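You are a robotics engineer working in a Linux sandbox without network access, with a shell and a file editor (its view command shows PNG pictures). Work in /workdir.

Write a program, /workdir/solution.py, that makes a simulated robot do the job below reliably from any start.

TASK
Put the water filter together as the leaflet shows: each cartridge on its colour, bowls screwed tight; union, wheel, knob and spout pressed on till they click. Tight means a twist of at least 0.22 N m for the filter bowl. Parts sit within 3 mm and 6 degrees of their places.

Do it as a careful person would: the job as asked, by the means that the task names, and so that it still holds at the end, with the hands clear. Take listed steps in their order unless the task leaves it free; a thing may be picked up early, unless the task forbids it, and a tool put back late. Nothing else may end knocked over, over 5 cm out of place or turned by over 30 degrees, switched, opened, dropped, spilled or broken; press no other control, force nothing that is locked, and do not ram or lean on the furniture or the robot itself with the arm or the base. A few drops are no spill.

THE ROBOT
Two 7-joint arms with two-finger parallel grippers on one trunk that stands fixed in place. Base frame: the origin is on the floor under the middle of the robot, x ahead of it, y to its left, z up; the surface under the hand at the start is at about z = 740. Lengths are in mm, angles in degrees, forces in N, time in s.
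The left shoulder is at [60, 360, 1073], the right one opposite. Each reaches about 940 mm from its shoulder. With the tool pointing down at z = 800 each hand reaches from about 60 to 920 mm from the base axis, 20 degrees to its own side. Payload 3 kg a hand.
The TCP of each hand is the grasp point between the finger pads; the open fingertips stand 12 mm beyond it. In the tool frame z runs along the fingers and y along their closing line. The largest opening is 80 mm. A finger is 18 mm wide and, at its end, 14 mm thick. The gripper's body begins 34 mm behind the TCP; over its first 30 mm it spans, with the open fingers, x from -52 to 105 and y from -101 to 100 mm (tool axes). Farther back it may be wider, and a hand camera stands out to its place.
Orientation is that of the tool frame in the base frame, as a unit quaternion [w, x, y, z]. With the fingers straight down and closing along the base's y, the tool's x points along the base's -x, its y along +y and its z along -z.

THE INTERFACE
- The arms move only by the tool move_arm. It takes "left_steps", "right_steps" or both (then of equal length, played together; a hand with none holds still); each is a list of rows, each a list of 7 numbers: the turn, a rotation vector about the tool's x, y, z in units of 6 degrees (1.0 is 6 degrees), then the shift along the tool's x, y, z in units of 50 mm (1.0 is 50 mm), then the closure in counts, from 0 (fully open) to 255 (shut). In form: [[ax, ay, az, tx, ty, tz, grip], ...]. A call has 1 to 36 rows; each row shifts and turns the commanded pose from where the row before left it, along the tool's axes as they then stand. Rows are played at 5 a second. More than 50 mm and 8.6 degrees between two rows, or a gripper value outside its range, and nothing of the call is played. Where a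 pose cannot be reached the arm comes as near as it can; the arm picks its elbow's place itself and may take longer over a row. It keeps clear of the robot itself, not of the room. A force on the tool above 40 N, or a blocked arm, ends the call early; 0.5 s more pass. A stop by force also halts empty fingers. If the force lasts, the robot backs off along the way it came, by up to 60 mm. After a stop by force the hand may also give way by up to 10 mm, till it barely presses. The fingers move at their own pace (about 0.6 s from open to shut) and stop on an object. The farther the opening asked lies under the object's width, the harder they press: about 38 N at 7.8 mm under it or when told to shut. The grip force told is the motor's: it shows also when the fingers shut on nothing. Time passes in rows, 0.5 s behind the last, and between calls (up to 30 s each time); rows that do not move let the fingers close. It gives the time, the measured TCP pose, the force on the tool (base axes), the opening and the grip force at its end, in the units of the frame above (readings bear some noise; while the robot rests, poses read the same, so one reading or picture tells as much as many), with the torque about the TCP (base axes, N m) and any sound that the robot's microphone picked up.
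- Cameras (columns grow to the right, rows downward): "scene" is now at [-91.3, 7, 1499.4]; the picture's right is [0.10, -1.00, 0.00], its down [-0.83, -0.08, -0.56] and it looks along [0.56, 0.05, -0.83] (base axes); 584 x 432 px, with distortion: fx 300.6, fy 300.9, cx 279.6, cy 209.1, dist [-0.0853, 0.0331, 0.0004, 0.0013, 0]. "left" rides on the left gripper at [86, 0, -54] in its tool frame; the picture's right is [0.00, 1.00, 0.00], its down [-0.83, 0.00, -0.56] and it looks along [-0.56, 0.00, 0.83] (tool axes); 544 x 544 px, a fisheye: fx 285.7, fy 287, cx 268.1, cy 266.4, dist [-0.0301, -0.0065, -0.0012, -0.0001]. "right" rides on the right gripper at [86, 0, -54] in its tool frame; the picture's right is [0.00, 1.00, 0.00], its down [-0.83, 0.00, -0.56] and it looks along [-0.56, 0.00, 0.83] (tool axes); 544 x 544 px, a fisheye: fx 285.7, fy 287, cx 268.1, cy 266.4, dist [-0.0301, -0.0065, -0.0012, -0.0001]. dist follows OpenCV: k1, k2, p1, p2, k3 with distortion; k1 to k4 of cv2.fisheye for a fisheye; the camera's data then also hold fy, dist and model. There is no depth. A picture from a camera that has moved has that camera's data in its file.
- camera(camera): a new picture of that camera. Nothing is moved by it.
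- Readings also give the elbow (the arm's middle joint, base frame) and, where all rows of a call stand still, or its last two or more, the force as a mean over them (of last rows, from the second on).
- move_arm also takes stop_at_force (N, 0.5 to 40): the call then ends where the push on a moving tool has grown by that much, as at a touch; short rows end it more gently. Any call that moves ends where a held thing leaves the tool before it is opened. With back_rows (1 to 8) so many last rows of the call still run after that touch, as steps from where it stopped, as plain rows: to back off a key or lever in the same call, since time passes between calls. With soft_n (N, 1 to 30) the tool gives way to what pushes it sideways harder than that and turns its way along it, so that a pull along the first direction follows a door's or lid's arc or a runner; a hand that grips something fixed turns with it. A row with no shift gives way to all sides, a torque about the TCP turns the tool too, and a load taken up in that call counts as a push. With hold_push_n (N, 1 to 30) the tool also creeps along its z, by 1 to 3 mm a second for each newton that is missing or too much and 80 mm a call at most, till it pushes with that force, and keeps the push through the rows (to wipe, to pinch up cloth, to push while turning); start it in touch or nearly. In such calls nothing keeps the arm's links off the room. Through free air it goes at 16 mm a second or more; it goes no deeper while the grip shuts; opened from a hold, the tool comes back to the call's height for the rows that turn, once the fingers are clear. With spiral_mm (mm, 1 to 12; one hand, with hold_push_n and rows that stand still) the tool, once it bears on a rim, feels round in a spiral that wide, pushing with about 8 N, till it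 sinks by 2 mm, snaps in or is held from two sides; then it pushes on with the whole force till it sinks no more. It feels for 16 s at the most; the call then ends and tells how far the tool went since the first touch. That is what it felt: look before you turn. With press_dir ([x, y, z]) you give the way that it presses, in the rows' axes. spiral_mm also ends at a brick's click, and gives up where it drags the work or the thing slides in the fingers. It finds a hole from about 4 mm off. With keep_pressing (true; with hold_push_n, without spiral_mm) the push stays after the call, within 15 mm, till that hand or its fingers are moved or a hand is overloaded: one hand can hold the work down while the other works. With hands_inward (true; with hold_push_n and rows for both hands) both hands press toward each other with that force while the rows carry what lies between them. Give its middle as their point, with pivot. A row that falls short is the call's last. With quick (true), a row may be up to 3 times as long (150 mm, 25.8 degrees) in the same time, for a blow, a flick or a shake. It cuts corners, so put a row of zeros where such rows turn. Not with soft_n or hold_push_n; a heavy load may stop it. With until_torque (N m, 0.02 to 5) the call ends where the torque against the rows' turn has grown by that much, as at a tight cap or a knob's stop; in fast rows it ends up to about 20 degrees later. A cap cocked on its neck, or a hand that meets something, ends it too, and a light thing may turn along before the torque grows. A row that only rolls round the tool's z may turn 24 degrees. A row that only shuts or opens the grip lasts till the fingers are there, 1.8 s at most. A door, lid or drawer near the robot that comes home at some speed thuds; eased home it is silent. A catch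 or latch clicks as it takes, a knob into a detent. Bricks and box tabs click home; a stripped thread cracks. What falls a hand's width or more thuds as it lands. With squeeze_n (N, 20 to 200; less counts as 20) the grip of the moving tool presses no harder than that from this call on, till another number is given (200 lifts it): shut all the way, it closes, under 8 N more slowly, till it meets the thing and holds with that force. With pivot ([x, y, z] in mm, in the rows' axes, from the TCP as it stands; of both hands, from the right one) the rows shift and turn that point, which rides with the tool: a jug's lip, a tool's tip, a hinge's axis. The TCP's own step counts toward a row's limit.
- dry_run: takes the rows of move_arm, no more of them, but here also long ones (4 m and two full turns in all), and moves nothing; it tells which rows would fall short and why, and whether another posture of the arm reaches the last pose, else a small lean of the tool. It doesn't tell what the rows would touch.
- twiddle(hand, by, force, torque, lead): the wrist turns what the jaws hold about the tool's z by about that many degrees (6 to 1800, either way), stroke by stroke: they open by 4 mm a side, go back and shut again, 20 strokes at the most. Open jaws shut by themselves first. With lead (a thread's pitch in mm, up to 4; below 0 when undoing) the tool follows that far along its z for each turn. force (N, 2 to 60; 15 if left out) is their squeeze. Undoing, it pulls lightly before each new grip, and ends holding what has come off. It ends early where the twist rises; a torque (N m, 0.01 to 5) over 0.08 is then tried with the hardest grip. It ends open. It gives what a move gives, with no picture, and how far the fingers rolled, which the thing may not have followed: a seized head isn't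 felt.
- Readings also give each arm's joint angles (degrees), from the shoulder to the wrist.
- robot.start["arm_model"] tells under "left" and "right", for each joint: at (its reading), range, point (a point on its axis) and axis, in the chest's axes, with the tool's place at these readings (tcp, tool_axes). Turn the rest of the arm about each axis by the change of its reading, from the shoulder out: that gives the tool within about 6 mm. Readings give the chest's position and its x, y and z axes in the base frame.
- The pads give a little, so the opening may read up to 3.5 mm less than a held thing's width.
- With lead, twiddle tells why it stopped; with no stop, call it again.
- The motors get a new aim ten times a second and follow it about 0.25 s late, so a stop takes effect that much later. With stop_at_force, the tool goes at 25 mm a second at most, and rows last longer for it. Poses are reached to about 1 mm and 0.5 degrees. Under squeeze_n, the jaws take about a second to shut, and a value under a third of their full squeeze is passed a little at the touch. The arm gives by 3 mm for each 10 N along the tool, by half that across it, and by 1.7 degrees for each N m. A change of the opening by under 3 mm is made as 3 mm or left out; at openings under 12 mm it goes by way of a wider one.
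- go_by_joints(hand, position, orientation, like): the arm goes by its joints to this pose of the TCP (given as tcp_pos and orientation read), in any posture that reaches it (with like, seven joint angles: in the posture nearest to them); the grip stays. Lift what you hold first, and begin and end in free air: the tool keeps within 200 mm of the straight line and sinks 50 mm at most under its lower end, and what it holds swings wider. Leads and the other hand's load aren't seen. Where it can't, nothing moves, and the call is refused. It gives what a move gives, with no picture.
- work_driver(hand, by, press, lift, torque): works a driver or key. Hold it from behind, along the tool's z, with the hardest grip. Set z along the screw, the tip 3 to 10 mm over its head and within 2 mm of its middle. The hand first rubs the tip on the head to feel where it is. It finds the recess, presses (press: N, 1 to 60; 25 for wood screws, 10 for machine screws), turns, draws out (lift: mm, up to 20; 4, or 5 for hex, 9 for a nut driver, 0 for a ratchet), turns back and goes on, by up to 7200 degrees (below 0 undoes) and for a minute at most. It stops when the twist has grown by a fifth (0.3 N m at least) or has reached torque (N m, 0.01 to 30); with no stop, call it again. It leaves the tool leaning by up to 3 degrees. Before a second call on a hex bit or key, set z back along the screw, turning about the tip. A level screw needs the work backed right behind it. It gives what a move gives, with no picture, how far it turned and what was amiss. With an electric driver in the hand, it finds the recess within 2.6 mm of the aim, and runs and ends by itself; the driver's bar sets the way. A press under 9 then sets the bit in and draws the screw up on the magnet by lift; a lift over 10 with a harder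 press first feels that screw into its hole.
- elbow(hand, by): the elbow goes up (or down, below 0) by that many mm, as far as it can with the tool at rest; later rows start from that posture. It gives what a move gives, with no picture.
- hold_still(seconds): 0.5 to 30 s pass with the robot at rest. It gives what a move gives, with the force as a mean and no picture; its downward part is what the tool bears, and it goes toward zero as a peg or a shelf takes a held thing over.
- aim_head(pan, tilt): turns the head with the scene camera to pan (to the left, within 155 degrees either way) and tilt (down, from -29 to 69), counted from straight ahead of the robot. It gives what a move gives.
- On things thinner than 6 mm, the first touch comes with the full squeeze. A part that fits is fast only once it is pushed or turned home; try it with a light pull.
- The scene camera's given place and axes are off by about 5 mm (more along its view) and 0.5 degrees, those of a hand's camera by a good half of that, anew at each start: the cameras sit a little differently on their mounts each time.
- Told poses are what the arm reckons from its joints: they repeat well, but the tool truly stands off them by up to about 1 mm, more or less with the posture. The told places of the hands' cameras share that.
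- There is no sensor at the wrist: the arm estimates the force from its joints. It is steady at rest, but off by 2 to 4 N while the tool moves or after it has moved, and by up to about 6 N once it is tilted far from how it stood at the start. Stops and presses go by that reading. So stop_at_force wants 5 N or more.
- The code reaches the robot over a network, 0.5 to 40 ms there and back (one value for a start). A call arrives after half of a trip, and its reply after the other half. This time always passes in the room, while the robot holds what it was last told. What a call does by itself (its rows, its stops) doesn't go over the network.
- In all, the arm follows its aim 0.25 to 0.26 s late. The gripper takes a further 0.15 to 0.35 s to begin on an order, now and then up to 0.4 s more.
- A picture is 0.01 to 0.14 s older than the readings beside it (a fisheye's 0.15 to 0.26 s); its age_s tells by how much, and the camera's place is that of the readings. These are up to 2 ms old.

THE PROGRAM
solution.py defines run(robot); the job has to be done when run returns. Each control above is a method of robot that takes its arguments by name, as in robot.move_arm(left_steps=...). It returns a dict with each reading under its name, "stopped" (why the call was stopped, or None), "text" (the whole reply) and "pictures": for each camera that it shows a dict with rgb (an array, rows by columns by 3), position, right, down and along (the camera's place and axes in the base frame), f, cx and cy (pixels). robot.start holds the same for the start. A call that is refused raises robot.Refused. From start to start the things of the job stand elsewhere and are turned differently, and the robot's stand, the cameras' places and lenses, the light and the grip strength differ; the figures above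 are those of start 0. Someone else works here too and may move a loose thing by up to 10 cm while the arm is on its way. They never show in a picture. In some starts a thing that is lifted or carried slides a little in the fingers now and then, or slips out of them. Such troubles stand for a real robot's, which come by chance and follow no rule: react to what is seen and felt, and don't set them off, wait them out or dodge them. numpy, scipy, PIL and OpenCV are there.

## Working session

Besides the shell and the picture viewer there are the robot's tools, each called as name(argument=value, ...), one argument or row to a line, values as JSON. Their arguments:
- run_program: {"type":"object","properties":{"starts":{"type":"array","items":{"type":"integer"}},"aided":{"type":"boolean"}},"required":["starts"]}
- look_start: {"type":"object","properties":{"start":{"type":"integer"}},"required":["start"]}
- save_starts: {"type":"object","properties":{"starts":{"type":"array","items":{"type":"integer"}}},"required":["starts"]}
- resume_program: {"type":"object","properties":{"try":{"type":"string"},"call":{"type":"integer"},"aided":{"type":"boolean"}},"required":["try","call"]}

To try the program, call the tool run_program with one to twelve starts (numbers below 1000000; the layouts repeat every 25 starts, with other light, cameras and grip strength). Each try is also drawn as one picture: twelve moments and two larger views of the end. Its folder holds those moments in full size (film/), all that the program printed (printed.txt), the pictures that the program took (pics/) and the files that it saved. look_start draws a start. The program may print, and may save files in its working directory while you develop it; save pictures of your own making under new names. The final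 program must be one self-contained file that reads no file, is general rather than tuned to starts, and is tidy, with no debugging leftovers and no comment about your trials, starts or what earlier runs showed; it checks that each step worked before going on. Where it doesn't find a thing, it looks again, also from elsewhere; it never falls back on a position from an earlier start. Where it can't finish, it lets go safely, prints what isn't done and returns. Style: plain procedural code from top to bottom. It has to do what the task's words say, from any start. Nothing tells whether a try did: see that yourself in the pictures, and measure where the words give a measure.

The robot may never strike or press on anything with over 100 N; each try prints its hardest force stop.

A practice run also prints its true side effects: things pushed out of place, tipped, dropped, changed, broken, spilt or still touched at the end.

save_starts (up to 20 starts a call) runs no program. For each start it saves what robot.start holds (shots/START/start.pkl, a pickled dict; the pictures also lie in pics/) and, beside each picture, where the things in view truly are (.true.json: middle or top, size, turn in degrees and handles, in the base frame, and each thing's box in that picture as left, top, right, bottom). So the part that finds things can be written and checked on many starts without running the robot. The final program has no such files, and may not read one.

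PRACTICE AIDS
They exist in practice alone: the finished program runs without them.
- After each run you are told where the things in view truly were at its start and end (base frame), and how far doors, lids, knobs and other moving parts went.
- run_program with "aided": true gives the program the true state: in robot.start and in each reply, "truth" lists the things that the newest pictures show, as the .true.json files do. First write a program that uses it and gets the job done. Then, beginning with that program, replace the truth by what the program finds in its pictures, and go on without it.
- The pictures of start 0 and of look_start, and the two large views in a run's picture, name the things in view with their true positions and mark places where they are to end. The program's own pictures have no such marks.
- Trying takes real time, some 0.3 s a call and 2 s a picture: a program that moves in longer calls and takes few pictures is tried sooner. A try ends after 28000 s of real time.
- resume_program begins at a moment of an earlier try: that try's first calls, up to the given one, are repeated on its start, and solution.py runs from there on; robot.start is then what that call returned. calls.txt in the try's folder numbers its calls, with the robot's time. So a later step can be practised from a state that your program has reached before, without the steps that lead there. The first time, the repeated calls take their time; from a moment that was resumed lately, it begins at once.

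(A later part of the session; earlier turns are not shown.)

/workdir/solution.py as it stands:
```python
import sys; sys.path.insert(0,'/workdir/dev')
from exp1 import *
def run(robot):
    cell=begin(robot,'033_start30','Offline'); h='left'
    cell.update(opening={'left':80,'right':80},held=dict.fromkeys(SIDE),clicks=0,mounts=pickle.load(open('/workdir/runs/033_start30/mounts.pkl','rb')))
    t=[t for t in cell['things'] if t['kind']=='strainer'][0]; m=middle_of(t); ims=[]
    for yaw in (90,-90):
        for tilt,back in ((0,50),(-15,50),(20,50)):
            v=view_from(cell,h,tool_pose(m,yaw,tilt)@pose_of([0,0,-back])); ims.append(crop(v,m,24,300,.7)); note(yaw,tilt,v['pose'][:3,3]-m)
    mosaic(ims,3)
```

```bash
cd /workdir && cat build.py && cat src/05_debug.py && cat src/10_geometry.py && cat src/30_kit.py
```

```text
import glob, re, sys
final = len(sys.argv) > 1 and sys.argv[1] == 'final'
files = sorted(glob.glob('/workdir/src/[0-9]*.py'))
parts = [open(f).read().strip('\n') for f in files]
if final:
    parts = ['\n'.join(l for l in p.split('\n') if not l.rstrip().endswith('#DEBUG')).strip('\n') for p in parts]
open('/workdir/solution.py', 'w').write('\n\n\n'.join(p for p in parts if p) + '\n')
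import os, time, pickle, gzip  #DEBUG
from PIL import Image  #DEBUG
DEBUG = {"n": 0, "t0": time.time()}  #DEBUG
TRUE_KIND = {'bowl seal':'seal','sediment cartridge':'cream','carbon cartridge':'black','mineral cartridge':'orange','centring disc':'disc','filter bowl':'bowl','inlet strainer':'strainer','hose union':'union','month wheel':'wheel','flow knob':'knob','filter base':'base'}  #DEBUG
def note(*a):  #DEBUG
    with open("log.txt", "a") as f: print(*[np.round(x, 1) if isinstance(x, (np.ndarray, float, np.floating)) else x for x in a], file=f)  #DEBUG
def check(cell, t):  #DEBUG
    m = middle_of(t); s = f"r{t.get('rating', 0):.2f}"; c = [x for x in cell["reading"].get("truth", []) + (DEBUG.get("truth0", []) if not cell["fitted"] else []) if TRUE_KIND.get(x["name"], x["name"].split()[-1]) == t["kind"]]  #DEBUG
    if not c: return s + f" {m.round().astype(int).tolist()} t{tilt_of(t['pose']):.0f}"  #DEBUG
    x = min(c, key=lambda x: np.linalg.norm(m - x["centre"]))  #DEBUG
    return s + f" d{np.linalg.norm(m - x['centre']):.1f} t{tilt_of(t['pose']):.0f}/{x['tilt']}" + (f" y{wrap(heading(t['pose'][:3, 0]) - x['yaw']):.0f}" if t["kind"] in TURNED else "")  #DEBUG
def snap(views, things, tag, size=220):  #DEBUG
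    ims = []  #DEBUG
    for v in views:  #DEBUG
        t = things[0]; c = project(v, middle_of(t)[None])[0]; r = min(260, (SHAPES[t["kind"]]["radius"] + 14) * 290 / np.linalg.norm(v["pose"][:3, 3] - middle_of(t))); k = size / 2 / r  #DEBUG
        im = cv2.warpAffine(v["rgb"], np.array([[k, 0, (r - c[0]) * k], [0, k, (r - c[1]) * k]]), (size, size), flags=cv2.INTER_AREA)  #DEBUG
        for u in things:  #DEBUG
            for p in seen_edges(SHAPES[u["kind"]], u["pose"], v, bodies(o for o in things if o is not u))[1][::2]: cv2.circle(im, tuple(int(x) for x in np.round((p - c + r) * k * 16)), 12, (0, 255, 255), -1, cv2.LINE_AA, 4)  #DEBUG
        cv2.putText(im, f"{DEBUG['n']} {tag} {things[0]['kind']}", (2, 10), 0, .38, (255, 255, 0), 1); ims.append(im)  #DEBUG
    Image.fromarray(np.hstack(ims)).save(f"s{DEBUG['n']:03d}_{tag}_{things[0]['kind']}.jpg", quality=90); DEBUG["n"] += 1  #DEBUG
def keep(cell, name=None):  #DEBUG
    pickle.dump({"calls": DEBUG.get("calls", 0)} | {k: v for k, v in cell.items() if k not in ("robot", "reading", "ground", "clutter", "bare")} | {k: (cell[k].astype(np.float16) if k != "bare" else np.packbits(cell[k])) for k in ("ground", "clutter", "bare") if k in cell}, gzip.open(f"cell{name or len(cell['fitted'])}.pkl.gz", "wb"))  #DEBUG
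def restore(cell):  #DEBUG
    if not os.path.exists("/workdir/resume.txt") or cell["reading"]["time_s"] < 1: return 0  #DEBUG
    cell.update(pickle.load(gzip.open(open("/workdir/resume.txt").read().strip()))); cell["ground"] = np.float32(cell["ground"]); cell["clutter"] = np.float32(cell["clutter"])  #DEBUG
    cell["bare"] = np.unpackbits(cell["bare"])[:cell["ground"].size].reshape(cell["ground"].shape) > 0; DEBUG["calls"] = cell.pop("calls"); return len(cell["fitted"])  #DEBUG
import functools
import itertools

import cv2
import numpy as np
from scipy import ndimage
from scipy.optimize import least_squares
from scipy.spatial import cKDTree
from scipy.spatial.transform import Rotation

# ---------------------------------------------------------------------------
# Geometry. A pose is a 4 x 4 matrix; lengths are in mm, angles in degrees.
# ---------------------------------------------------------------------------

X, Y, Z = np.eye(3)
DOWN = np.diag([-1.0, 1.0, -1.0])
RANDOM = np.random.default_rng(0)


def unit(v):
    v = np.asarray(v, float)
    return v / (np.linalg.norm(v, axis=-1, keepdims=True) + 1e-12)


def turn(vector):
    return Rotation.from_rotvec(np.asarray(vector, float), degrees=True).as_matrix()


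def turn_vector(rotation):
    return Rotation.from_matrix(rotation).as_rotvec(degrees=True)


def angle_between(a, b):
    return np.degrees(np.arccos(np.clip(unit(a) @ unit(b), -1, 1)))


def turn_onto(a, b):
    """The shortest rotation that takes direction a to direction b."""
    axis = np.cross(a, b)
    if np.linalg.norm(axis) < 1e-9:
        axis = np.cross(a, [0.3, 0.5, 0.8])
    return turn(unit(axis) * angle_between(a, b))


def heading(v):
    return np.degrees(np.arctan2(v[1], v[0]))


def wrap(angle):
    return (angle + 180) % 360 - 180


def pose_of(place=(0, 0, 0), rotation=np.eye(3)):
    pose = np.eye(4)
    pose[:3, :3], pose[:3, 3] = rotation, place
    return pose


def inverse(pose):
    return pose_of(-pose[:3, :3].T @ pose[:3, 3], pose[:3, :3].T)


def apply(pose, points):
    return np.asarray(points, float) @ pose[:3, :3].T + pose[:3, 3]


def shifted(pose, by):
    return pose_of(pose[:3, 3] + by, pose[:3, :3])


def nudged(pose, twist, about):
    """The pose shifted by twist[:3] and turned by twist[3:] about a point."""
    rotation = turn(twist[3:])
    return pose_of(about + twist[:3] + rotation @ (pose[:3, 3] - about), rotation @ pose[:3, :3])


def grid(*axes):
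    return np.stack(np.meshgrid(*axes, indexing="ij"), -1)


# ---------------------------------------------------------------------------
# The kit. Each part stands along its z, with its origin under its middle.
# ---------------------------------------------------------------------------

TABLE = 740.0
TRAY_TOP = TABLE + 8
PLATE = 35.2
NECKS = [(-92, 30), (0, 30), (92, 30)]
INLET, WHEEL_PIN, KNOB_PIN, SOCKET = (-123.9, -42), (-46, -42), (46, -42), (123.9, -42)
CARTRIDGES = ["cream", "black", "orange"]
TRAY = (320, 240)
FIXTURES = [("holder", -125, -60)] + [(kind, x, y) for kind, y in (("pedestal", -72), ("holder", 6)) for x in (-55, 30, 115)]
SPOUT_STAND = pose_of([-60, -50, 0], turn(Z * -90))
KEYED = ("union", "spout")
REVERSIBLE = (*CARTRIDGES, "strainer")

# The leaflet's steps in their order: what goes where on the base.
STEPS = [{"name": name, "kind": kind, "seat": pose_of([*spot, height])} for name, kind, spot, height in [
    *((f"seal {k + 1}", "seal", neck, PLATE) for k, neck in enumerate(NECKS)),
    *((f"{paint} cartridge", paint, neck, PLATE) for paint, neck in zip(CARTRIDGES, NECKS)),
    *((f"disc {k + 1}", "disc", neck, PLATE + 72.6) for k, neck in enumerate(NECKS)),
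    *((f"bowl {k + 1}", "bowl", neck, 40) for k, neck in enumerate(NECKS)),
    ("strainer", "strainer", INLET, PLATE), ("union", "union", INLET, 46.3),
    ("wheel", "wheel", WHEEL_PIN, 41.3), ("knob", "knob", KNOB_PIN, 41.3), ("spout", "spout", SOCKET, 40)]]

# How far above its seat a part meets what takes it, and how far above its seat it is let go at the most.
ENTRIES = {"seal": (18, 21), **{paint: (25.5, 4) for paint in CARTRIDGES}, "disc": (12.5, 4), "bowl": (13.5, 9),
           "strainer": (22, 12), "union": (11, 7), "wheel": (10.5, 6), "knob": (10.5, 6), "spout": (20, 10)}


def box(low, high, paint):
    return np.array(low, float), np.array(high, float), paint


def base_shape():
    flush, lathes = PLATE + 0.1, []
    for (x, y), paint in zip(NECKS, CARTRIDGES):
        lathes.append(lathe("white", [(24.35, PLATE), (24.35, 53.2), (20.4, 53.2), (20.4, flush, paint), (6, flush),
                                      (6, 58), (3.4, 60.6), (0, 60.6)], (x, y, 0)))
        lathes.append(lathe("white", [(7, flush), (5.8, flush, paint), (0, flush)], (x - 8, y - 40, 0)))
    lathes.append(lathe("white", [(18, PLATE), (16.7, PLATE, "red"), (16.7, 46.6), (12.95, 46.6, "white"), (12.95, 57.2),
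                                  (7.3, 57.2), (7.3, PLATE)], (*INLET, 0)))
    for pin, paint in ((WHEEL_PIN, "green"), (KNOB_PIN, "blue")):
        lathes.append(lathe("white", [(12, PLATE), (10.85, PLATE, paint), (10.85, 40.85), (3.85, 40.85, "grey"),
                                      (3.85, 51.7), (0, 51.7)], (*pin, 0)))
    lathes.append(lathe("metal", [(11.6, PLATE), (11.6, 60), (6.85, 60), (6.85, PLATE)], (*SOCKET, 0)))
    return make_shape(lathes, [box((-150, -70, 0), (150, 70, PLATE - 0.1), "white")])


def cap(paint, radius, height, chamfer):
    return lathe(paint, [(0, 0), (radius, 0), (radius, height - 0.7 * chamfer), (radius - 1.2 * chamfer, height), (0, height)])


def cartridge_shape(paint):
    return make_shape([lathe(paint, [(7.5, 0), (18.5, 0), (18.5, 1.4, "white"), (18.5, 7.4, paint), (18.5, 77.6, "white"),
                                     (18.5, 83.6, paint), (18.5, 85), (7.5, 85), (7.5, 0)])])


def spout_shape():
    rise = [(0, -29.5 + 29.5 * np.cos(a), 95.5 + 29.5 * np.sin(a)) for a in np.radians(np.arange(0, 91, 15))]
    fall = [(0, -47 + 15 * np.cos(a), 110 + 15 * np.sin(a)) for a in np.radians(np.arange(90, 181, 22.5))]
    foot = lathe("metal", [(0, 0), (4.7, 0), (4.7, 20.5), (9, 20.5), (9, 39.8), (4.9, 39.8)])
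    mouth = lathe("metal", [(4.9, 0), (4.9, 17.5), (0, 17.5)], fall[-1], -Z)
    return make_shape([foot, mouth] + pipe("metal", np.array([(0, 0, 39.8), *rise, *fall]), 4.9))


def fixture(kind, x=0, y=0):
    profile = [(28, 0), (28, 8), (22.6, 8), (22.6, 10.7), (0, 10.7)] if kind == "pedestal" else [(10.3, 0), (10.3, 13), (6.6, 13), (6.6, 0)]
    return lathe("mat", profile, (x, y, 0))


def leaflet_shape():
    corners = np.array([(6, -210, 0), (306, -210, 0), (306, 210, 0), (6, 210, 0), (6, -210, 0)], float)
    return make_shape(pipe("white", corners, 0.2), [box((0, -210, -1), (306, 210, 0), "white")], spacing=6)


SHAPES = {
    "base": base_shape(),
    "leaflet": leaflet_shape(),
    "holder": make_shape([fixture("holder")]),
    "pedestal": make_shape([fixture("pedestal")]),
    "fixtures": make_shape([fixture(*entry) for entry in FIXTURES]),
    "seal": make_shape([lathe("black", [(25.2, 0), (29.1, 0), (29.1, 4.9), (25.2, 4.9), (25.2, 0)])]),
    **{paint: cartridge_shape(paint) for paint in CARTRIDGES},
    "disc": make_shape([lathe("grey", [(0, 0), (6, 0), (6, 12.4), (20.9, 12.4), (20.9, 20.8), (18.8, 22), (0, 22)])]),
    "bowl": make_shape([lathe("blue", [(25.6, 0), (28.4, 0), (28.4, 18), (25.6, 18), (25.6, 0)]),
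                        lathe("glass", [(28.5, 18), (28.5, 93)]),
                        lathe("blue", [(0, 93), (28.4, 93), (28.4, 98.5), (17.2, 98.5), (17.2, 114.4), (0, 114.4)])]),
    "strainer": make_shape([lathe("metal", [(0, 0), (6.7, 0), (6.7, 32.8), (0, 32.8)])]),
    "union": make_shape([cap("red", 16.9, 31.5, 2.8),
                         lathe("red", [(5.4, 16), (5.4, 26), (4.4, 34), (0, 34)], (0, 0, 23), -X)]),
    "wheel": make_shape([cap("green", 15.9, 17, 1.5)]),
    "knob": make_shape([cap("blue", 12.6, 23.5, 1.5)]),
    "spout": spout_shape(),
}


def hand_boxes(width):
    """The gripper in its tool frame: fingers first, then body, connector, camera and wrist."""
    half = width / 2
    fingers = [box((-9, half, -6), (9, half + 14, 12), "black"), box((-10.5, half + 5, -14), (10.5, half + 20, -6), "white"),
               box((-10.5, half + 10, -35), (10.5, half + 27, -14), "white")]
    fingers += [box((low[0], -high[1], low[2]), (high[0], -low[1], high[2]), paint) for low, high, paint in fingers]
    return fingers + [box((-20, -102, -60), (20, 102, -34), "white"), box((-27, -102, -115), (27, 102, -60), "white"),
                      box((-54, -18, -80), (-20, 18, -43), "black"), box((70, -18, -84), (109, 18, -47), "black"),
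                      box((27, -8, -100), (80, 8, -68), "black"), box((-46, -46, -270), (46, 46, -100), "white"),
                      box((-85, -85, -162), (0, 0, -116), "white")]
```

```bash
cd /workdir && cat src/20_shapes.py src/40_camera.py
```

```text
# ---------------------------------------------------------------------------
# Shapes: turned profiles and boxes, each face with a paint.
# ---------------------------------------------------------------------------

PAINTS = ["white", "red", "green", "blue", "orange", "cream", "black", "grey", "metal", "mat", "wood", "glass"]
PAINT = {name: k for k, name in enumerate(PAINTS)}


def lathe(paint, profile, at=(0, 0, 0), axis=Z):
    """Faces of a profile of (radius, height[, paint from here on]) points, walked with the solid on the left."""
    faces = []
    for a, b in zip(profile, profile[1:]):
        paint = a[2] if len(a) > 2 else paint
        faces.append([*at, *unit(axis), a[0], a[1], b[0], b[1], PAINT[paint]])
    return faces


def pipe(paint, path, radius):
    return [lathe(paint, [(radius, 0), (radius, np.linalg.norm(b - a))], a, b - a) for a, b in zip(path, path[1:])]


def face_normal(face):
    return unit([face[9] - face[7], face[6] - face[8]])


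def ring_of(face, radius, spacing, least):
    """Unit vectors all round a face's axis."""
    count = max(least, int(2 * np.pi * radius / spacing))
    angles = (np.arange(count) + 0.5) * 2 * np.pi / count
    across = turn_onto(Z, face[3:6])
    return np.outer(np.cos(angles), across[:, 0]) + np.outer(np.sin(angles), across[:, 1])


def make_shape(lathes, boxes=(), spacing=2.5):
    """Gathers what seeing and planning need: faces, boxes, rim points, flank points and points on the skin."""
    rims, flanks, skin = [], [], []
    for faces in map(np.array, lathes):
        closed = np.allclose(faces[0, 6:8], faces[-1, 8:10])
        for a, b in zip(faces, np.roll(faces, -1, 0) if closed else faces[1:]):
            na, nb, out = face_normal(a), face_normal(b), ring_of(a, a[8], spacing, 14)
            convex = na[0] * nb[1] - na[1] * nb[0] > 0
            crease = a[10] != b[10] or (convex and na @ nb < 0.88)
            if a[8] > 0 and (crease or convex):
                rims.append(np.column_stack([a[:3] + a[9] * a[3:6] + a[8] * out, np.cross(a[3:6], out),
                                             na[0] * out + na[1] * a[3:6], nb[0] * out + nb[1] * a[3:6],
                                             np.full(len(out), crease)]))
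        for face in faces:
            normal, length = face_normal(face), np.linalg.norm(face[8:10] - face[6:8])
            count = max(1, round(length / spacing))
            for k in range(count):
                radius, height = face[6:8] + (face[8:10] - face[6:8]) * (k + 0.5) / count
                if normal[0] > 0.9 and length > 2:
                    flanks.append([*face[:6], radius, height, *normal])
                out = ring_of(face, radius, 1.6 * spacing, 5)
                skin.append(np.column_stack([face[:3] + height * face[3:6] + radius * out,
                                             normal[0] * out + normal[1] * face[3:6], np.full(len(out), face[10])]))
    for low, high, paint in boxes:
        for normal in (X, Y, Z, -X, -Y):
            start, stop = np.where(normal > 0, high, low), np.where(normal < 0, low, high)
            side = grid(*[np.linspace(a, b, int(np.ceil((b - a) / 7)) + 1) for a, b in zip(start, stop)])
            skin.append(np.array([[*point, *normal, PAINT[paint]] for point in side.reshape(-1, 3)]))
    skin = np.vstack(skin)
    middle = (skin[:, :3].min(0) + skin[:, :3].max(0)) / 2
    return {"faces": np.array(sum(lathes, [])).reshape(-1, 11), "boxes": list(boxes), "skin": skin,
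            "rims": np.vstack(rims + [np.zeros((0, 13))]), "flanks": np.array(flanks).reshape(-1, 10),
            "middle": middle, "radius": np.linalg.norm(skin[:, :3] - middle, axis=1).max() + 2}


def cast(shape, eye, rays):
    """Distance to, and paint of, the first opaque face along each ray; all in the shape's own frame."""
    faces = shape["faces"][shape["faces"][:, 10] != PAINT["glass"]]
    offset, axis = eye - faces[:, :3], faces[:, 3:6]
    r0, z0, r1, z1 = faces[:, 6:10].T
    height, climb, outward = (offset * axis).sum(1), rays @ axis.T, rays @ offset.T
    flat = np.abs(z1 - z0) < 1e-6
    slope = (r1 - r0) / np.where(flat, 1, z1 - z0)
    radius = r0 + slope * (height - z0)
    a, b, c = 1 - climb ** 2, outward - height * climb, (offset ** 2).sum(1) - height ** 2
    with np.errstate(all="ignore"):
        t = (z0 - height) / climb
        reached = a * t * t + 2 * b * t + c
        best = np.where(flat & (t > 0) & ((reached - r0 ** 2) * (reached - r1 ** 2) <= 0), t, np.inf)
        a, b, c = a - (slope * climb) ** 2, b - radius * slope * climb, c - radius ** 2
        root = np.sqrt(b * b - a * c)
        for t in ((-b - root) / a, (-b + root) / a):
            z = height + t * climb
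            best = np.where(~flat & (t > 0) & ((z - z0) * (z - z1) <= 0) & (t < best), t, best)
        paints = list(faces[:, 10])
        for low, high, paint in shape["boxes"]:
            t0, t1 = (low - eye) / rays, (high - eye) / rays
            near, far = np.minimum(t0, t1).max(1), np.maximum(t0, t1).min(1)
            best = np.column_stack([best, np.where((near < far) & (near > 0), near, np.inf)])
            paints.append(PAINT[paint])
    distance = best.min(1)
    return distance, np.where(np.isfinite(distance), np.array(paints, int)[best.argmin(1)], -1)


def cast_all(things, eye, rays):
    """The same for several (shape, pose) pairs, in the base frame."""
    distance, paint = np.full(len(rays), np.inf), np.full(len(rays), -1)
    for shape, pose in things:
        middle = pose[:3, :3] @ shape["middle"] + pose[:3, 3] - eye
        near = np.flatnonzero((rays @ middle) ** 2 > middle @ middle - shape["radius"] ** 2)
        if len(near):
            d, p = cast(shape, apply(inverse(pose), eye), rays[near] @ pose[:3, :3])
            first = d < distance[near]
            distance[near[first]], paint[near[first]] = d[first], p[first]
    return distance, paint


def outline(shape, eye):
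    """Points and tangents of the edges that a shape shows to an eye, in its own frame."""
    rims, flanks = shape["rims"], shape["flanks"]
    first, second = (((eye - rims[:, :3]) * rims[:, k:k + 3]).sum(1) > 0 for k in (6, 9))
    rims = rims[(first != second) | (first & (rims[:, 12] > 0))]
    origin, axis, (radius, height, outward, upward) = flanks[:, :3], flanks[:, 3:6], flanks[:, 6:].T
    eye_height = ((eye - origin) * axis).sum(1)
    toward = eye - origin - eye_height[:, None] * axis
    cosine = (radius * outward - upward * (eye_height - height)) / (np.linalg.norm(toward, axis=1) * outward + 1e-9)
    shown = np.abs(cosine) < 0.9
    points, tangents = [rims[:, :3]], [rims[:, 3:6]]
    for side in (-1, 1):
        sine = side * np.sqrt(np.clip(1 - cosine ** 2, 0, 1))
        out = cosine[:, None] * unit(toward) + sine[:, None] * np.cross(axis, unit(toward))
        points.append((origin + height[:, None] * axis + radius[:, None] * out)[shown])
        tangents.append((outward[:, None] * axis - upward[:, None] * out)[shown])
    return np.vstack(points), np.vstack(tangents)


# ---------------------------------------------------------------------------
# Pictures, and fitting a shape to the edges in them.
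# ---------------------------------------------------------------------------

def lens_radius(view, angle):
    k, s = view["dist"], angle * angle
    return angle * (1 + s * (k[0] + s * (k[1] + s * (k[2] + s * k[3]))))


def project(view, points):
    x, y, z = np.moveaxis(apply(inverse(view["pose"]), points), -1, 0)
    radius = np.hypot(x, y) + 1e-9
    scale = lens_radius(view, np.minimum(np.arctan2(radius, z), 1.5)) / radius
    return np.stack([x * scale * view["f"] + view["cx"], y * scale * view["fy"] + view["cy"]], -1)


def rays_through(view, pixels):
    flat = (pixels - [view["cx"], view["cy"]]) / [view["f"], view["fy"]]
    angles = np.linspace(0, 1.5, 200)
    angle = np.interp(np.linalg.norm(flat, axis=1), lens_radius(view, angles), angles)
    return np.column_stack([unit(flat) * np.sin(angle)[:, None], np.cos(angle)]) @ view["pose"][:3, :3].T


def lookup(image, pixels):
    """The image's values at (column, row) places, interpolated; zero outside it. Bytes count to 1, shorts in hundredths."""
    flat = np.asarray(pixels, np.float32).reshape(-1, 2)
    padded = np.zeros((len(flat) // 1024 + 1, 1024, 2), np.float32)
    padded.reshape(-1, 2)[:len(flat)] = flat
    values = cv2.remap(image, padded, None, cv2.INTER_LINEAR) / np.float32({"uint8": 255, "int16": 100}.get(image.dtype.name, 1))
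    return values.reshape(-1, *image.shape[2:])[:len(flat)].reshape(*np.shape(pixels)[:-1], *image.shape[2:])


def faint_edge(colours):
    """The squared slope of an edge that only half stands out from the grain."""
    return 2 * (2.0 + 0.025 * colours.mean(-1)) ** 2


def make_view(picture, tool, width):
    """A hand camera's picture with its pose, the part that shows the room, and its edges.

    The edges are directions as doubled angles, with a length that saturates at 1."""
    axes = Rotation.from_matrix(np.column_stack([picture["right"], picture["down"], picture["along"]])).as_matrix()
    view = {**picture, "told": pose_of(picture["position"], axes)}
    view["pose"] = view["told"]
    view["gripper"] = ({"faces": np.zeros((0, 11)), "boxes": hand_boxes(width)[:7], "middle": np.zeros(3), "radius": 1e4}, tool)
    height, breadth = picture["rgb"].shape[:2]
    pixels = grid(np.arange(1.5, height, 4), np.arange(1.5, breadth, 4))[..., ::-1]
    hidden = np.isfinite(cast_all([view["gripper"]], view["told"][:3, 3], rays_through(view, pixels.reshape(-1, 2)))[0])
    within = np.linalg.norm(pixels - [view["cx"], view["cy"]], axis=2) < view["f"]
    within[[0, -1]] = within[:, [0, -1]] = False
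    for name, mask in (("within", within), ("clear", within & ~ndimage.binary_dilation(hidden.reshape(within.shape), iterations=3))):
        view[name] = cv2.resize(np.uint8(255 * mask), (breadth, height), interpolation=cv2.INTER_NEAREST)
    image = cv2.GaussianBlur(picture["rgb"].astype(np.float32), (0, 0), 1.0)
    gx, gy = (cv2.Scharr(image, -1, dx, 1 - dx) / 32 for dx in (1, 0))
    xx, xy, yy = (gx * gx).sum(2), (gx * gy).sum(2), (gy * gy).sum(2)
    view["image"] = np.int16(100 * image)
    view["edges"] = np.int16(100 * np.dstack([xx - yy, 2 * xy]) / (xx + yy + faint_edge(image))[..., None])
    return view


def seen_edges(shape, pose, view, others):
    """Those edge points of a shape that nothing hides in a view: place, pixel and the pixel's normal."""
    eye = view["pose"][:3, 3]
    points, tangents = outline(shape, apply(inverse(pose), eye))
    points, tangents = apply(pose, points), tangents @ pose[:3, :3].T
    pixels = project(view, points)
    along = project(view, points + 0.1 * tangents) - pixels
    normals = unit(along)[:, ::-1] * [1, -1]
    reach = np.linalg.norm(points - eye, axis=1)
    shown = (lookup(view["within"], pixels) > 0.99) & (np.linalg.norm(along, axis=1) * reach > 0.03 * view["f"])
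    sideways = unit(np.cross(tangents, points - eye)) * 0.15
    free = [cast_all([(shape, pose), view["gripper"], *others], eye, unit(points + side * sideways - eye))[0] > reach - 1.5 for side in (-1, 1)]
    shown &= free[0] | free[1]
    return points[shown], pixels[shown], normals[shown]


def pixel_motion(view, points, about, freedom):
    """How far the points' pixels move for one unit of each freedom (rows of shift and turn)."""
    moves = freedom[:, None, :3] + np.cross(np.radians(freedom[:, None, 3:]), points - about)
    return (project(view, points + 0.01 * moves) - project(view, points)) * 100


def nearest_edges(view, pixels, normals, reach):
    """How far along each normal the picture's edge lies, and how clear it is (0 to 1)."""
    steps = np.arange(-reach - 2, reach + 2.01, 0.5)
    across, along = pixels[:, None] + steps[:, None] * normals[:, None], normals[:, None, ::-1] * [1, -1]
    profile = sum(lookup(view["image"], across + k * along) for k in (-1.3, 0, 1.3)) / 3
    steps, strength = steps[2:-2], np.linalg.norm(profile[:, 4:] - profile[:, :-4], axis=2) / 2
    left, middle, right = strength[:, :-2], strength[:, 1:-1], strength[:, 2:]
    clearness = middle ** 2 / (middle ** 2 + faint_edge(lookup(view["image"], pixels))[:, None])
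    rating = np.where((middle >= left) & (middle > right), clearness * np.exp(-0.5 * (steps[1:-1] / reach * 1.5) ** 2), 0)
    pick = np.arange(len(pixels)), rating.argmax(1)
    between = 0.25 * (left - right)[pick] / np.minimum((left - 2 * middle + right)[pick], -1e-6)
    found = rating[pick] > 0
    return np.where(found, steps[1:-1][pick[1]] + between, 0), np.where(found, clearness[pick], 0)


def search_pose(shape, pose, views, freedom, others):
    """Tries many poses within about two units of each freedom and keeps the one that lies best on edges."""
    about, groups = apply(pose, shape["middle"]), []
    for view in views:
        points, pixels, normals = seen_edges(shape, pose, view, others)
        keep = RANDOM.permutation(len(points))[:max(60, 300 // len(views))]
        doubled = np.column_stack([normals[:, 0] ** 2 - normals[:, 1] ** 2, 2 * normals[:, 0] * normals[:, 1]])
        groups.append((view["edges"], pixels[keep], doubled[keep], pixel_motion(view, points[keep], about, freedom)))
    total = sum(len(group[1]) for group in groups) + 1e-9
    best = np.zeros((1, len(freedom)))
    for spread, count in ((1.0, 1000), (0.4, 500), (0.2, 400), (0.08, 300)):
        tries = np.vstack([best, best[RANDOM.integers(len(best), size=count)] + RANDOM.normal(0, spread, (count, len(freedom)))])
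        score = sum((lookup(edges, pixels + np.tensordot(tries, motion, 1)) * doubled).sum((1, 2))
                    for edges, pixels, doubled, motion in groups) / total - 0.004 * (tries ** 2).sum(1)
        best = tries[np.argsort(-score)[:int(16 * spread) + 3]]
    return nudged(pose, best[0] @ freedom, about)


def refine_pose(shape, pose, views, freedom, others=()):
    """Draws the shape's edges onto the nearest ones in the pictures; gives the pose and the share that matched."""
    gone, matched = np.zeros(len(freedom)), 0.0
    for reach in (2.5, 2.0, 1.5, 1.5):
        about, rows = apply(pose, shape["middle"]), []
        for view in views:
            points, pixels, normals = seen_edges(shape, pose, view, others)
            if len(points):
                motion = (pixel_motion(view, points, about, freedom) * normals).sum(2).T
                rows.append(np.column_stack([motion, *nearest_edges(view, pixels, normals, reach)]))
        if sum(map(len, rows)) < 12:
            return pose, 0.0
        rows = np.vstack(rows)
        motion, gap, clearness, step = rows[:, :-2], rows[:, -2], rows[:, -1], np.zeros(len(freedom))
        for _ in range(5):
            weight = clearness / (1 + ((gap - motion @ step) / (0.4 * reach)) ** 2) ** 2
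            step = np.linalg.solve((motion.T * weight) @ motion + 2 * np.eye(len(step)), (motion.T * weight) @ gap - 2 * gone)
        gone += step
        pose = nudged(pose, step @ freedom, about)
        matched = np.mean(clearness * (np.abs(gap - motion @ step) < 1.0))
    return pose, matched


def fit_pose(shape, pose, views, freedom, others=()):
    return refine_pose(shape, search_pose(shape, pose, views, freedom, others), views, freedom, others)


def freedoms(shift=(0, 0, 0), tilt=(0, 0, 0), axes=np.eye(3)):
    """Rows of shift and turn along the given axes, each as large as the doubt in that direction."""
    rows = [[*(size * axis), 0, 0, 0] for size, axis in zip(shift, axes.T) if size]
    return np.array(rows + [[0, 0, 0, *(size * axis)] for size, axis in zip(tilt, axes.T) if size])


def calibrate(views, base):
    """How a camera truly sits on its hand, and where the base stands, from several views of the base."""
    shape, doubt = SHAPES["base"], np.array([2.5, 2.5, 4, 0.3, 0.3, 0.3, 20, 20, 0.7, 0.1, 0.1, 3])
    alone = [fit_pose(shape, base, [view], freedoms((3, 3, 3), (0.5, 0.5, 1)))[0] for view in views]

    def placed(x):
        mount = pose_of(x[:3], turn(x[3:6]))
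        return mount, nudged(base, x[6:], base[:3, 3]), [{**view, "pose": view["told"] @ mount} for view in views]

    def misfit(x, sightings):
        _, pose, moved = placed(x)
        gaps = [((project(view, apply(pose, points)) - pixels) * normals).sum(1)
                for view, (points, pixels, normals) in zip(moved, sightings)]
        return np.concatenate([np.arcsinh(3 * np.concatenate(gaps)) / 3, x / doubt])

    x = np.zeros(12)
    for reach in (0, 2.5, 1.5, 1.5):
        _, pose, moved = placed(x)
        sightings = []
        for view, own in zip(moved if reach else views, [pose] * len(views) if reach else alone):
            points, pixels, normals = seen_edges(shape, own, view, ())
            gap, clearness = nearest_edges(view, pixels, normals, max(reach, 1.5))
            sightings.append((apply(inverse(own), points), pixels + gap[:, None] * normals, normals * clearness[:, None]))
        x = least_squares(misfit, x, args=(sightings,)).x
    return placed(x)[:2]
```

```bash
cd /workdir && cat src/45_find.py
```

```text
# ---------------------------------------------------------------------------
# Finding things: by their paint first, then by their edges.
# ---------------------------------------------------------------------------

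# From log colours: green to red, warm to cool, dark to bright. A tint is counted from the table's wood and has a spread.
TINT_AXES = np.float32([(1, -1.55, 0.55), (0, -1, 1), (1 / 3, 1 / 3, 1 / 3)])
TINTS = {
    "white": (0.0, 0.19, 0.2, 0.04, 0.06, 0.4),
    "red": (0.82, 0.03, -0.7, 0.25, 0.13, 0.7),
    "green": (-0.85, -0.23, -0.5, 0.25, 0.14, 0.7),
    "blue": (-0.18, 0.70, -0.7, 0.17, 0.18, 0.7),
    "orange": (0.07, -0.63, -0.7, 0.11, 0.18, 0.7),
    "cream": (-0.10, -0.09, -0.2, 0.04, 0.10, 0.55),
    "black": (-0.12, 0.10, -1.4, 0.15, 0.13, 0.3),
    "grey": (-0.015, 0.25, -0.35, 0.035, 0.05, 0.35),
    "metal": (-0.02, 0.17, -0.3, 0.07, 0.07, 0.55),
    "mat": (-0.235, 0.09, -0.25, 0.04, 0.06, 0.45),
    "wood": (0.0, -0.02, -0.1, 0.02, 0.08, 0.4),
}
WOOD_BY_WHITE = (-0.015, -0.23, 0.06)
TURNED = {"base": 3, "leaflet": 2, "union": 8, "spout": 4}
REST_TILTS = {"leaflet": (-60,), "disc": (0, 37, 180), "bowl": (90, 0), "strainer": (0, 90), "union": (0, 20, 45, 90),
              "spout": (0, 90), "wheel": (0, 20, 90), "knob": (0, 20, 90), **{paint: (0, 90) for paint in CARTRIDGES}}
REST_HEIGHTS = {"base": (TABLE,), "leaflet": (TABLE,), "seal": (TRAY_TOP + 8, TRAY_TOP, TABLE)}
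SHINY = ("spout", "strainer")
CONVINCING, DOUBTFUL = 0.4, 0.25
PITCH = 2.0
FLOOR_PLAN = grid(np.arange(0, 1200, PITCH), np.arange(-900, 1000, PITCH), [TABLE])[:, :, 0]


def cells_of(points):
    index = np.round((points[..., :2] - FLOOR_PLAN[0, 0, :2]) / PITCH).astype(int)
    return index[..., 0].clip(0, FLOOR_PLAN.shape[0] - 1), index[..., 1].clip(0, FLOOR_PLAN.shape[1] - 1)


def distance_to(area):
    return cv2.distanceTransform(np.uint8(~area), cv2.DIST_L2, cv2.DIST_MASK_PRECISE) * PITCH


def add_paints(view):
    """Adds, for each paint, how sure each pixel is to be of it and not of the table or a tray."""
    logs = np.log(cv2.GaussianBlur(view["rgb"].astype(np.float32), (0, 0), 0.8) + 4)
    tint = logs @ TINT_AXES.T
    palm = project(view, apply(view["gripper"][1], grid([20], np.arange(-30, 31, 5), [-42, -46, -50]).reshape(-1, 3)))
    table = project(view, FLOOR_PLAN[::3, ::3].reshape(-1, 3))
    sample, wood = lookup(tint, table[lookup(view["clear"], table) > 0.99]), lookup(tint, palm).mean(0) + WOOD_BY_WHITE
    for spread in (0.03, 0.02, 0.02, 0.02):
        weight = np.exp(-0.5 * (((sample - wood) / [spread, 0.06, 0.4]) ** 2).sum(1))
        wood = (weight @ sample + 20 * wood) / (weight.sum() + 20)
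    tint -= np.float32(wood)
    thin_dark = cv2.morphologyEx(tint[..., 2], cv2.MORPH_BLACKHAT, np.ones((9, 9), np.uint8))
    tint[..., 2] = np.maximum(tint[..., 2] - np.maximum(thin_dark - 0.15, 0), -1.4)
    like = {name: np.exp(-0.5 * (((tint - np.float32(t[:3])) / np.float32(t[3:])) ** 2).sum(2)) for name, t in TINTS.items()}
    ground = {"wood": 2 * like["wood"], "mat": 2 * like["mat"]}
    sure = {name: value / (value + sum(v for key, v in ground.items() if key != name) + 0.05) for name, value in like.items()}
    smooth = cv2.GaussianBlur(logs[..., 1], (0, 0), 1.5)
    steps = 4.5 * sum(slope ** 2 for slope in np.gradient(smooth))
    sparkle = cv2.GaussianBlur((cv2.GaussianBlur(logs[..., 1] ** 2, (0, 0), 1.5) - smooth ** 2 - steps).clip(0), (0, 0), 1)
    sure["metal"] = np.maximum(sure["metal"], sparkle / (sparkle + 0.005))
    view["paints"] = {PAINT[name]: np.uint8(255 * value) for name, value in sure.items()}


def bodies(things):
    return [(SHAPES[thing["kind"]], thing["pose"]) for thing in things]


def among(thing, things):
    return any(thing is other for other in things)


def middle_of(thing):
    return apply(thing["pose"], SHAPES[thing["kind"]]["middle"])


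def hull_in(view, points):
    return cv2.convexHull(project(view, points).round().astype(np.int32))


def uncovered(view, things, table):
    """The part of a picture that lies over the table and shows neither the gripper nor one of these things."""
    mask = cv2.fillConvexPoly(np.zeros_like(view["clear"]), hull_in(view, table + 12 * unit(table.mean(0) - table)), 1) * view["clear"]
    for shape, pose in bodies(things):
        hull = hull_in(view, apply(pose, shape["skin"][:, :3]))
        cv2.polylines(cv2.fillConvexPoly(mask, hull, 0), [hull], True, 0, 3)
    return mask


def paint_volume(views, masks, paints, points):
    """For each paint, how much of it the pictures show in line with each point of a grid."""
    rows = points.reshape(-1, *points.shape[-2:])
    size, sparse = rows.shape[1::-1], cv2.resize(rows, (rows.shape[1] // 4, len(rows)))
    totals, weights = dict.fromkeys(paints, 0), 255 * 0.3 / 400 ** 2
    for view, mask in zip(views, masks):
        pixels = cv2.resize(np.float32(project(view, sparse)), size)
        nearness = cv2.resize(np.float32(np.linalg.norm(sparse - view["pose"][:3, 3], axis=2) ** -2), size)
        weight = nearness * cv2.remap(mask, pixels, None, cv2.INTER_NEAREST)
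        weights += weight
        for paint in paints:
            totals[paint] += weight * cv2.remap(view["paints"][paint], pixels, None, cv2.INTER_LINEAR)
    return {paint: ((total / weights / 255) ** 2).reshape(points.shape[:-1]) for paint, total in totals.items()}


def rest_poses(kind, step):
    """The ways in which a thing may rest, each with its middle over the origin."""
    shape, poses = SHAPES[kind], []
    for tilt in REST_TILTS.get(kind, (0,)):
        level = tilt % 180 == 0
        count = 1 if level and kind not in TURNED else int(np.clip(3 * shape["radius"] / step, 12, 72))
        yaws = range(-45, 46, 3) if kind == "leaflet" else np.arange(count) * 360 / count
        spins = [0] if level else {"union": range(0, 360, 45), "spout": (0, 180)}.get(kind, [0])
        for yaw, spin in itertools.product(yaws, spins):
            rotation = turn(Z * yaw) @ turn(Y * tilt) @ turn(Z * spin)
            lowest = (shape["skin"][:, :3] @ rotation[2]).min()
            poses += [pose_of([*-(rotation @ shape["middle"])[:2], height - lowest], rotation)
                      for height in REST_HEIGHTS.get(kind, (TABLE, TRAY_TOP))]
    return poses


def template(shape, gap):
    """Points on a shape that should show their paint, and points a gap beside it that should not."""
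    skin, inside = RANDOM.permutation(shape["skin"][shape["skin"][:, 6] != PAINT["glass"]]), []
    paints, counts = np.unique(skin[:, 6], return_counts=True)
    for paint, share in zip(paints, counts ** 0.5 / (counts ** 0.5).sum()):
        own = skin[skin[:, 6] == paint][:int(80 * share) + 1]
        inside += [[*(point[:3] - point[3:6]), paint, share / len(own)] for point in own]
    beside = skin[skin[:, 6] == paints[counts.argmax()]]
    beside[:, :3] += gap * beside[:, 3:6]
    return np.array(inside), beside[cKDTree(skin[:, :3]).query(beside[:, :3])[0] > 0.85 * gap]


def paint_scores(kind, views, masks, centre, reach, step):
    """A grid of places, how well the paint agrees with a thing at each, and its rest poses at their best places, best first."""
    shape, poses = SHAPES[kind], rest_poses(kind, step)
    gap, bias = 6 + shape["radius"] / 12, 1.0 if kind in SHINY else 0.7
    inside, beside = template(shape, gap)
    rim = int((1.1 * shape["radius"] + 6) / step) + 3
    top = max(apply(pose, beside[:, :3])[:, 2].max() for pose in poses)
    xs, ys = (middle + step * np.arange(-(half // step) - rim, half // step + rim + 1) for middle, half in zip(centre, reach))
    volume = paint_volume(views, masks, set(inside[:, 3]), np.moveaxis(grid(xs, ys, np.arange(TABLE, top + step, step)), 2, 0))
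    places = grid(xs[rim:-rim], ys[rim:-rim])
    best, ranked = np.zeros(places.shape[:2], np.float32), []
    for pose in poses:
        score, footprint = np.zeros_like(best), cKDTree(apply(pose, shape["skin"][:, :3])[:, :2])
        level = beside[footprint.query(apply(pose, beside[:, :3])[:, :2], distance_upper_bound=gap)[0] > 0.45 * gap][:50]
        marks = np.vstack([inside, np.column_stack([level[:, :3], level[:, 6], np.full(len(level), -bias / len(level))])])
        cells = np.round((apply(pose, marks[:, :3]) - TABLE * Z) / step + [rim, rim, 0]).astype(int).clip(0)
        for (i, j, k), (paint, weight) in zip(cells, marks[:, 3:]):
            score += np.float32(weight) * volume[paint][k, i:i + score.shape[0], j:j + score.shape[1]]
        best = np.maximum(best, score)
        ranked.append((score.max(), shifted(pose, [*places.reshape(-1, 2)[score.argmax()], 0])))
    return places, best, [pose for _, pose in sorted(ranked, key=lambda entry: -entry[0])]


def shown_share(view, points, others):
    """The share of some points that a picture shows, and that other things don't hide."""
    eye, shown = view["pose"][:3, 3], lookup(view["clear"], project(view, points)) > 0.5
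    if shown.any():
        shown &= cast_all(others, eye, unit(points - eye))[0] > np.linalg.norm(points - eye, axis=1) - 1
    return shown.mean()


def skin_sample(thing):
    skin = SHAPES[thing["kind"]]["skin"]
    return apply(thing["pose"], skin[::len(skin) // 40 + 1, :3])


def best_views(views, thing, count, others=()):
    """Near views that show a thing well, from different sides."""
    points, toward = skin_sample(thing), np.array([view["pose"][:3, 3] for view in views]) - middle_of(thing)
    worth = np.array([shown_share(view, points, ()) for view in views]) ** 2 / np.linalg.norm(toward, axis=1)
    for rank, k in enumerate(np.argsort(-worth)):
        worth[k] *= 0.1 + shown_share(views[k], points, others) if rank < 2 * count else 0.1
    chosen = []
    while len(chosen) < count and worth.max() > 0:
        chosen.append(worth.argmax())
        worth *= np.minimum(1, 0.5 + angle_between(toward, toward[chosen[-1]]) / 60)
        worth[chosen] = 0
    return [views[k] for k in chosen]


def paint_match(shape, pose, views, others):
    """The share of a shape's visible skin that shows its paint."""
    skin = RANDOM.permutation(shape["skin"][shape["skin"][:, 6] != PAINT["glass"]])[:300]
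    points, normals, found = apply(pose, skin[:, :3]), skin[:, 3:6] @ pose[:3, :3].T, []
    for view in views:
        eye = view["pose"][:3, 3]
        rays, pixels = unit(points - eye), project(view, points)
        shown = ((rays * normals).sum(1) < -0.35) & (lookup(view["within"], pixels) > 0.99)
        shown &= cast_all([(shape, pose), view["gripper"], *others], eye, rays)[0] > np.linalg.norm(points - eye, axis=1) - 2
        found += [lookup(view["paints"][paint], pixels[shown & (skin[:, 6] == paint)]) for paint in set(skin[shown, 6])]
    return np.concatenate(found).mean() if found else 0.0


def tilt_of(pose):
    return angle_between(pose[:3, 2], Z)


def askew(pose):
    return abs((tilt_of(pose) + 45) % 90 - 45)


def reversed_pose(thing):
    """The pose of a thing that is alike at both ends, turned end for end."""
    return thing["pose"] @ pose_of(2 * Z * SHAPES[thing["kind"]]["middle"], DOWN)


def point_along(thing, direction):
    if thing["kind"] in REVERSIBLE and thing["pose"][:3, 2] @ direction < 0:
        thing["pose"] = reversed_pose(thing)


def doubts(kind, pose, scale=1.0):
    """The ways in which a resting thing may be off a guessed pose."""
    radius, spin = SHAPES[kind]["radius"], TURNED.get(kind, 0)
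    if kind in ("base", "leaflet"):
        return scale * freedoms((radius / 40, radius / 40, 0.5), (0, 0, spin))
    tilt = min(7, 150 / radius) / (3 if abs(pose[2, 2]) > 0.99 else 1)
    return scale * np.vstack([freedoms((2, 2, 1)), freedoms(tilt=(tilt, tilt, spin), axes=pose[:3, :3]).reshape(-1, 6)])


def settle(thing, views, things, scale=1.0):
    """The thing drawn onto the edges in the pictures, with a rating from 0 to 1 of how well they show it."""
    kind, shape = thing["kind"], SHAPES[thing["kind"]]
    others = [(SHAPES[other["kind"]], thing["pose"] @ other["seat"] if kind == "base" and "seat" in other else other["pose"])
              for other in things if other is not thing]
    views = best_views(views, thing, 4, others)
    if not views:
        return {**thing, "rating": 0.0}
    pose, matched = fit_pose(shape, thing["pose"], views, doubts(kind, thing["pose"], scale), others)
    if kind == "strainer" and askew(pose) < 8:
        square = turn_onto(pose[:3, 2], Z * np.sign(pose[2, 2]) if abs(pose[2, 2]) > 0.5 else pose[:3, 2] * [1, 1, 0])
        pose = nudged(pose, np.r_[0, 0, 0, turn_vector(square)], apply(pose, shape["middle"]))
        pose, matched = refine_pose(shape, pose, views, freedoms((1, 1, 1), (0, 0, 2)), others)
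    painted = paint_match(shape, pose, views, others)
    return {**thing, "pose": pose, "rating": matched * painted ** 0.5, "matched": matched, "painted": painted}


def merit(thing):
    """A thing's rating, less where its pose is an odd one to rest in."""
    lowest = apply(thing["pose"], SHAPES[thing["kind"]]["skin"][:, :3])[:, 2].min()
    hovering = np.abs(lowest - REST_HEIGHTS.get(thing["kind"], (TABLE, TRAY_TOP))).min()
    return thing["rating"] * (1 - 0.04 * np.clip(hovering - 1.5, 0, 5) - 0.01 * np.clip(askew(thing["pose"]) - 2, 0, 8))


def identify(kind, views, masks, things, place, step):
    """The best rated pose of a thing that lies at about this place."""
    radius, guesses, tilts = SHAPES[kind]["radius"], [], []
    for pose in paint_scores(kind, views, masks, place, (4 * step, 4 * step), step)[2]:
        ends = apply(pose, np.diag([radius * (kind in TURNED), 0, radius]))
        if all(np.abs(ends - other).max() > 6 for _, other in guesses) and tilts.count(round(tilt_of(pose))) < 2 + (kind in TURNED):
            guesses.append((pose, ends))
            tilts.append(round(tilt_of(pose)))
    best = max((settle({"kind": kind, "pose": pose}, views, things) for pose, _ in guesses), key=merit)
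    for scale in (2.5, 2.5, 1) if best["rating"] > 0.15 else ():
        best = max(best, settle(best, views, things, scale), key=merit)
    return best


def search(kind, views, things, table, likely, count=1, hints=()):
    """The most credible things of a kind apart from those known, given a plan of likely places and some to try first."""
    radius, area = SHAPES[kind]["radius"], FLOOR_PLAN[likely > 0][:, :2]
    masks, step = [uncovered(view, things if kind != "base" else [], table) for view in views], max(5, radius // 22)
    places, scores, _ = paint_scores(kind, views, masks, (area.max(0) + area.min(0)) / 2, np.ptp(area, axis=0) / 2, step)
    solid = [thing for thing in things if kind != "base" and thing["kind"] not in ("holder", "pedestal")]
    likely = likely * np.where(height_map(solid) > 0, 0.5, 1)
    best = scores * likely[cells_of(places)] ** 2
    peaks = np.argwhere((best == ndimage.maximum_filter(best, 5)) & (best > max(0.3 * best.max(), 0.01)))
    found = []
    for rank, place in enumerate([*hints, *places[tuple(peaks.T)][np.argsort(-best[tuple(peaks.T)])[:20]]]):
        thing = identify(kind, views, masks, things, place, step / 2)
        shown = [shown_share(view, skin_sample(thing), bodies(solid)) for view in best_views(views, thing, 4, bodies(solid))]
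        thing["credit"] = thing["rating"] * likely[cells_of(middle_of(thing))] * min(1, 0.2 + sum(shown) / 4)
        rivals = [other for other in found if np.linalg.norm(middle_of(thing) - middle_of(other)) < 0.7 * radius]
        if all(thing["credit"] > other["credit"] for other in rivals):
            found = [other for other in found if not among(other, rivals)] + [thing]
        if rank > count + len(hints) and sum(other["credit"] > CONVINCING for other in found) >= count:
            break
    found.sort(key=lambda thing: -thing["credit"])
    note(kind, [check(DEBUG["cell"], t) + f" c{t['credit']:.2f}" for t in found[:count + 1]])  #DEBUG
    return [thing for thing in found[:count] if thing["credit"] > 0.8 * DOUBTFUL]


def ground_paints(views, things, table):
    """How much wood and how much tray the pictures show all over the floor plan."""
    masks = [uncovered(view, things, table) for view in views]
    return [paint_volume(views, masks, [PAINT[paint]], FLOOR_PLAN + (height - TABLE) * Z)[PAINT[paint]]
            for paint, height in (("wood", TABLE), ("mat", TRAY_TOP))]


def find_trays(mat):
    """The poses of the trays, from a plan of their paint."""
    painted = ndimage.binary_opening(mat > 0.3, iterations=2)
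    patches = ndimage.label(distance_to(painted) < 40)[0] * painted
    sizes, trays = np.bincount(patches.ravel()), []
    for patch in np.flatnonzero(sizes * PITCH ** 2 > 0.4 * TRAY[0] * TRAY[1])[1:]:
        middle, (length, breadth), angle = cv2.minAreaRect(FLOOR_PLAN[patches == patch][:, :2].astype(np.float32))
        trays.append(pose_of([*middle, TRAY_TOP], turn(Z * (angle + 90 * (length < breadth)))))
    return trays


def find_fixtures(views, things, trays):
    """The pedestals and holders, which one of the trays bears."""
    fits = []
    for tray, yaw in itertools.product(trays, (0, 180)):
        guess = tray @ pose_of(rotation=turn(Z * yaw))
        fits.append(fit_pose(SHAPES["fixtures"], guess, best_views(views, {"kind": "fixtures", "pose": guess}, 5),
                             freedoms((2, 2, 0), (0, 0, 0.6)), bodies(things)))
    rack = max(fits, key=lambda fit: fit[1])[0] if fits else None
    return [{"kind": kind, "pose": rack @ pose_of([x, y, 0])} for kind, x, y in FIXTURES if fits]


def find_table(views):
    """Points along the table's edge."""
    points = grid(np.arange(50, 1300, 8), np.arange(-1200, 1200, 8), [TABLE])[:, :, 0]
    volume = paint_volume(views, [view["clear"] for view in views], [PAINT["wood"], PAINT["mat"]], points)
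    top = sum(volume.values())
    patches, _ = ndimage.label(ndimage.binary_opening(ndimage.uniform_filter(top, 3) > 0.15, iterations=4))
    inner = (patches > 0) & (np.bincount(patches.ravel())[patches] > 1000) & ndimage.binary_opening(top > 0.3, iterations=2)
    corners = cv2.convexHull(points[inner][:, :2].astype(np.float32))[:, 0]
    edge = np.linspace(corners, np.roll(corners, 1, 0), 30).reshape(-1, 2)
    return np.column_stack([edge, np.full(len(edge), TABLE)])
```

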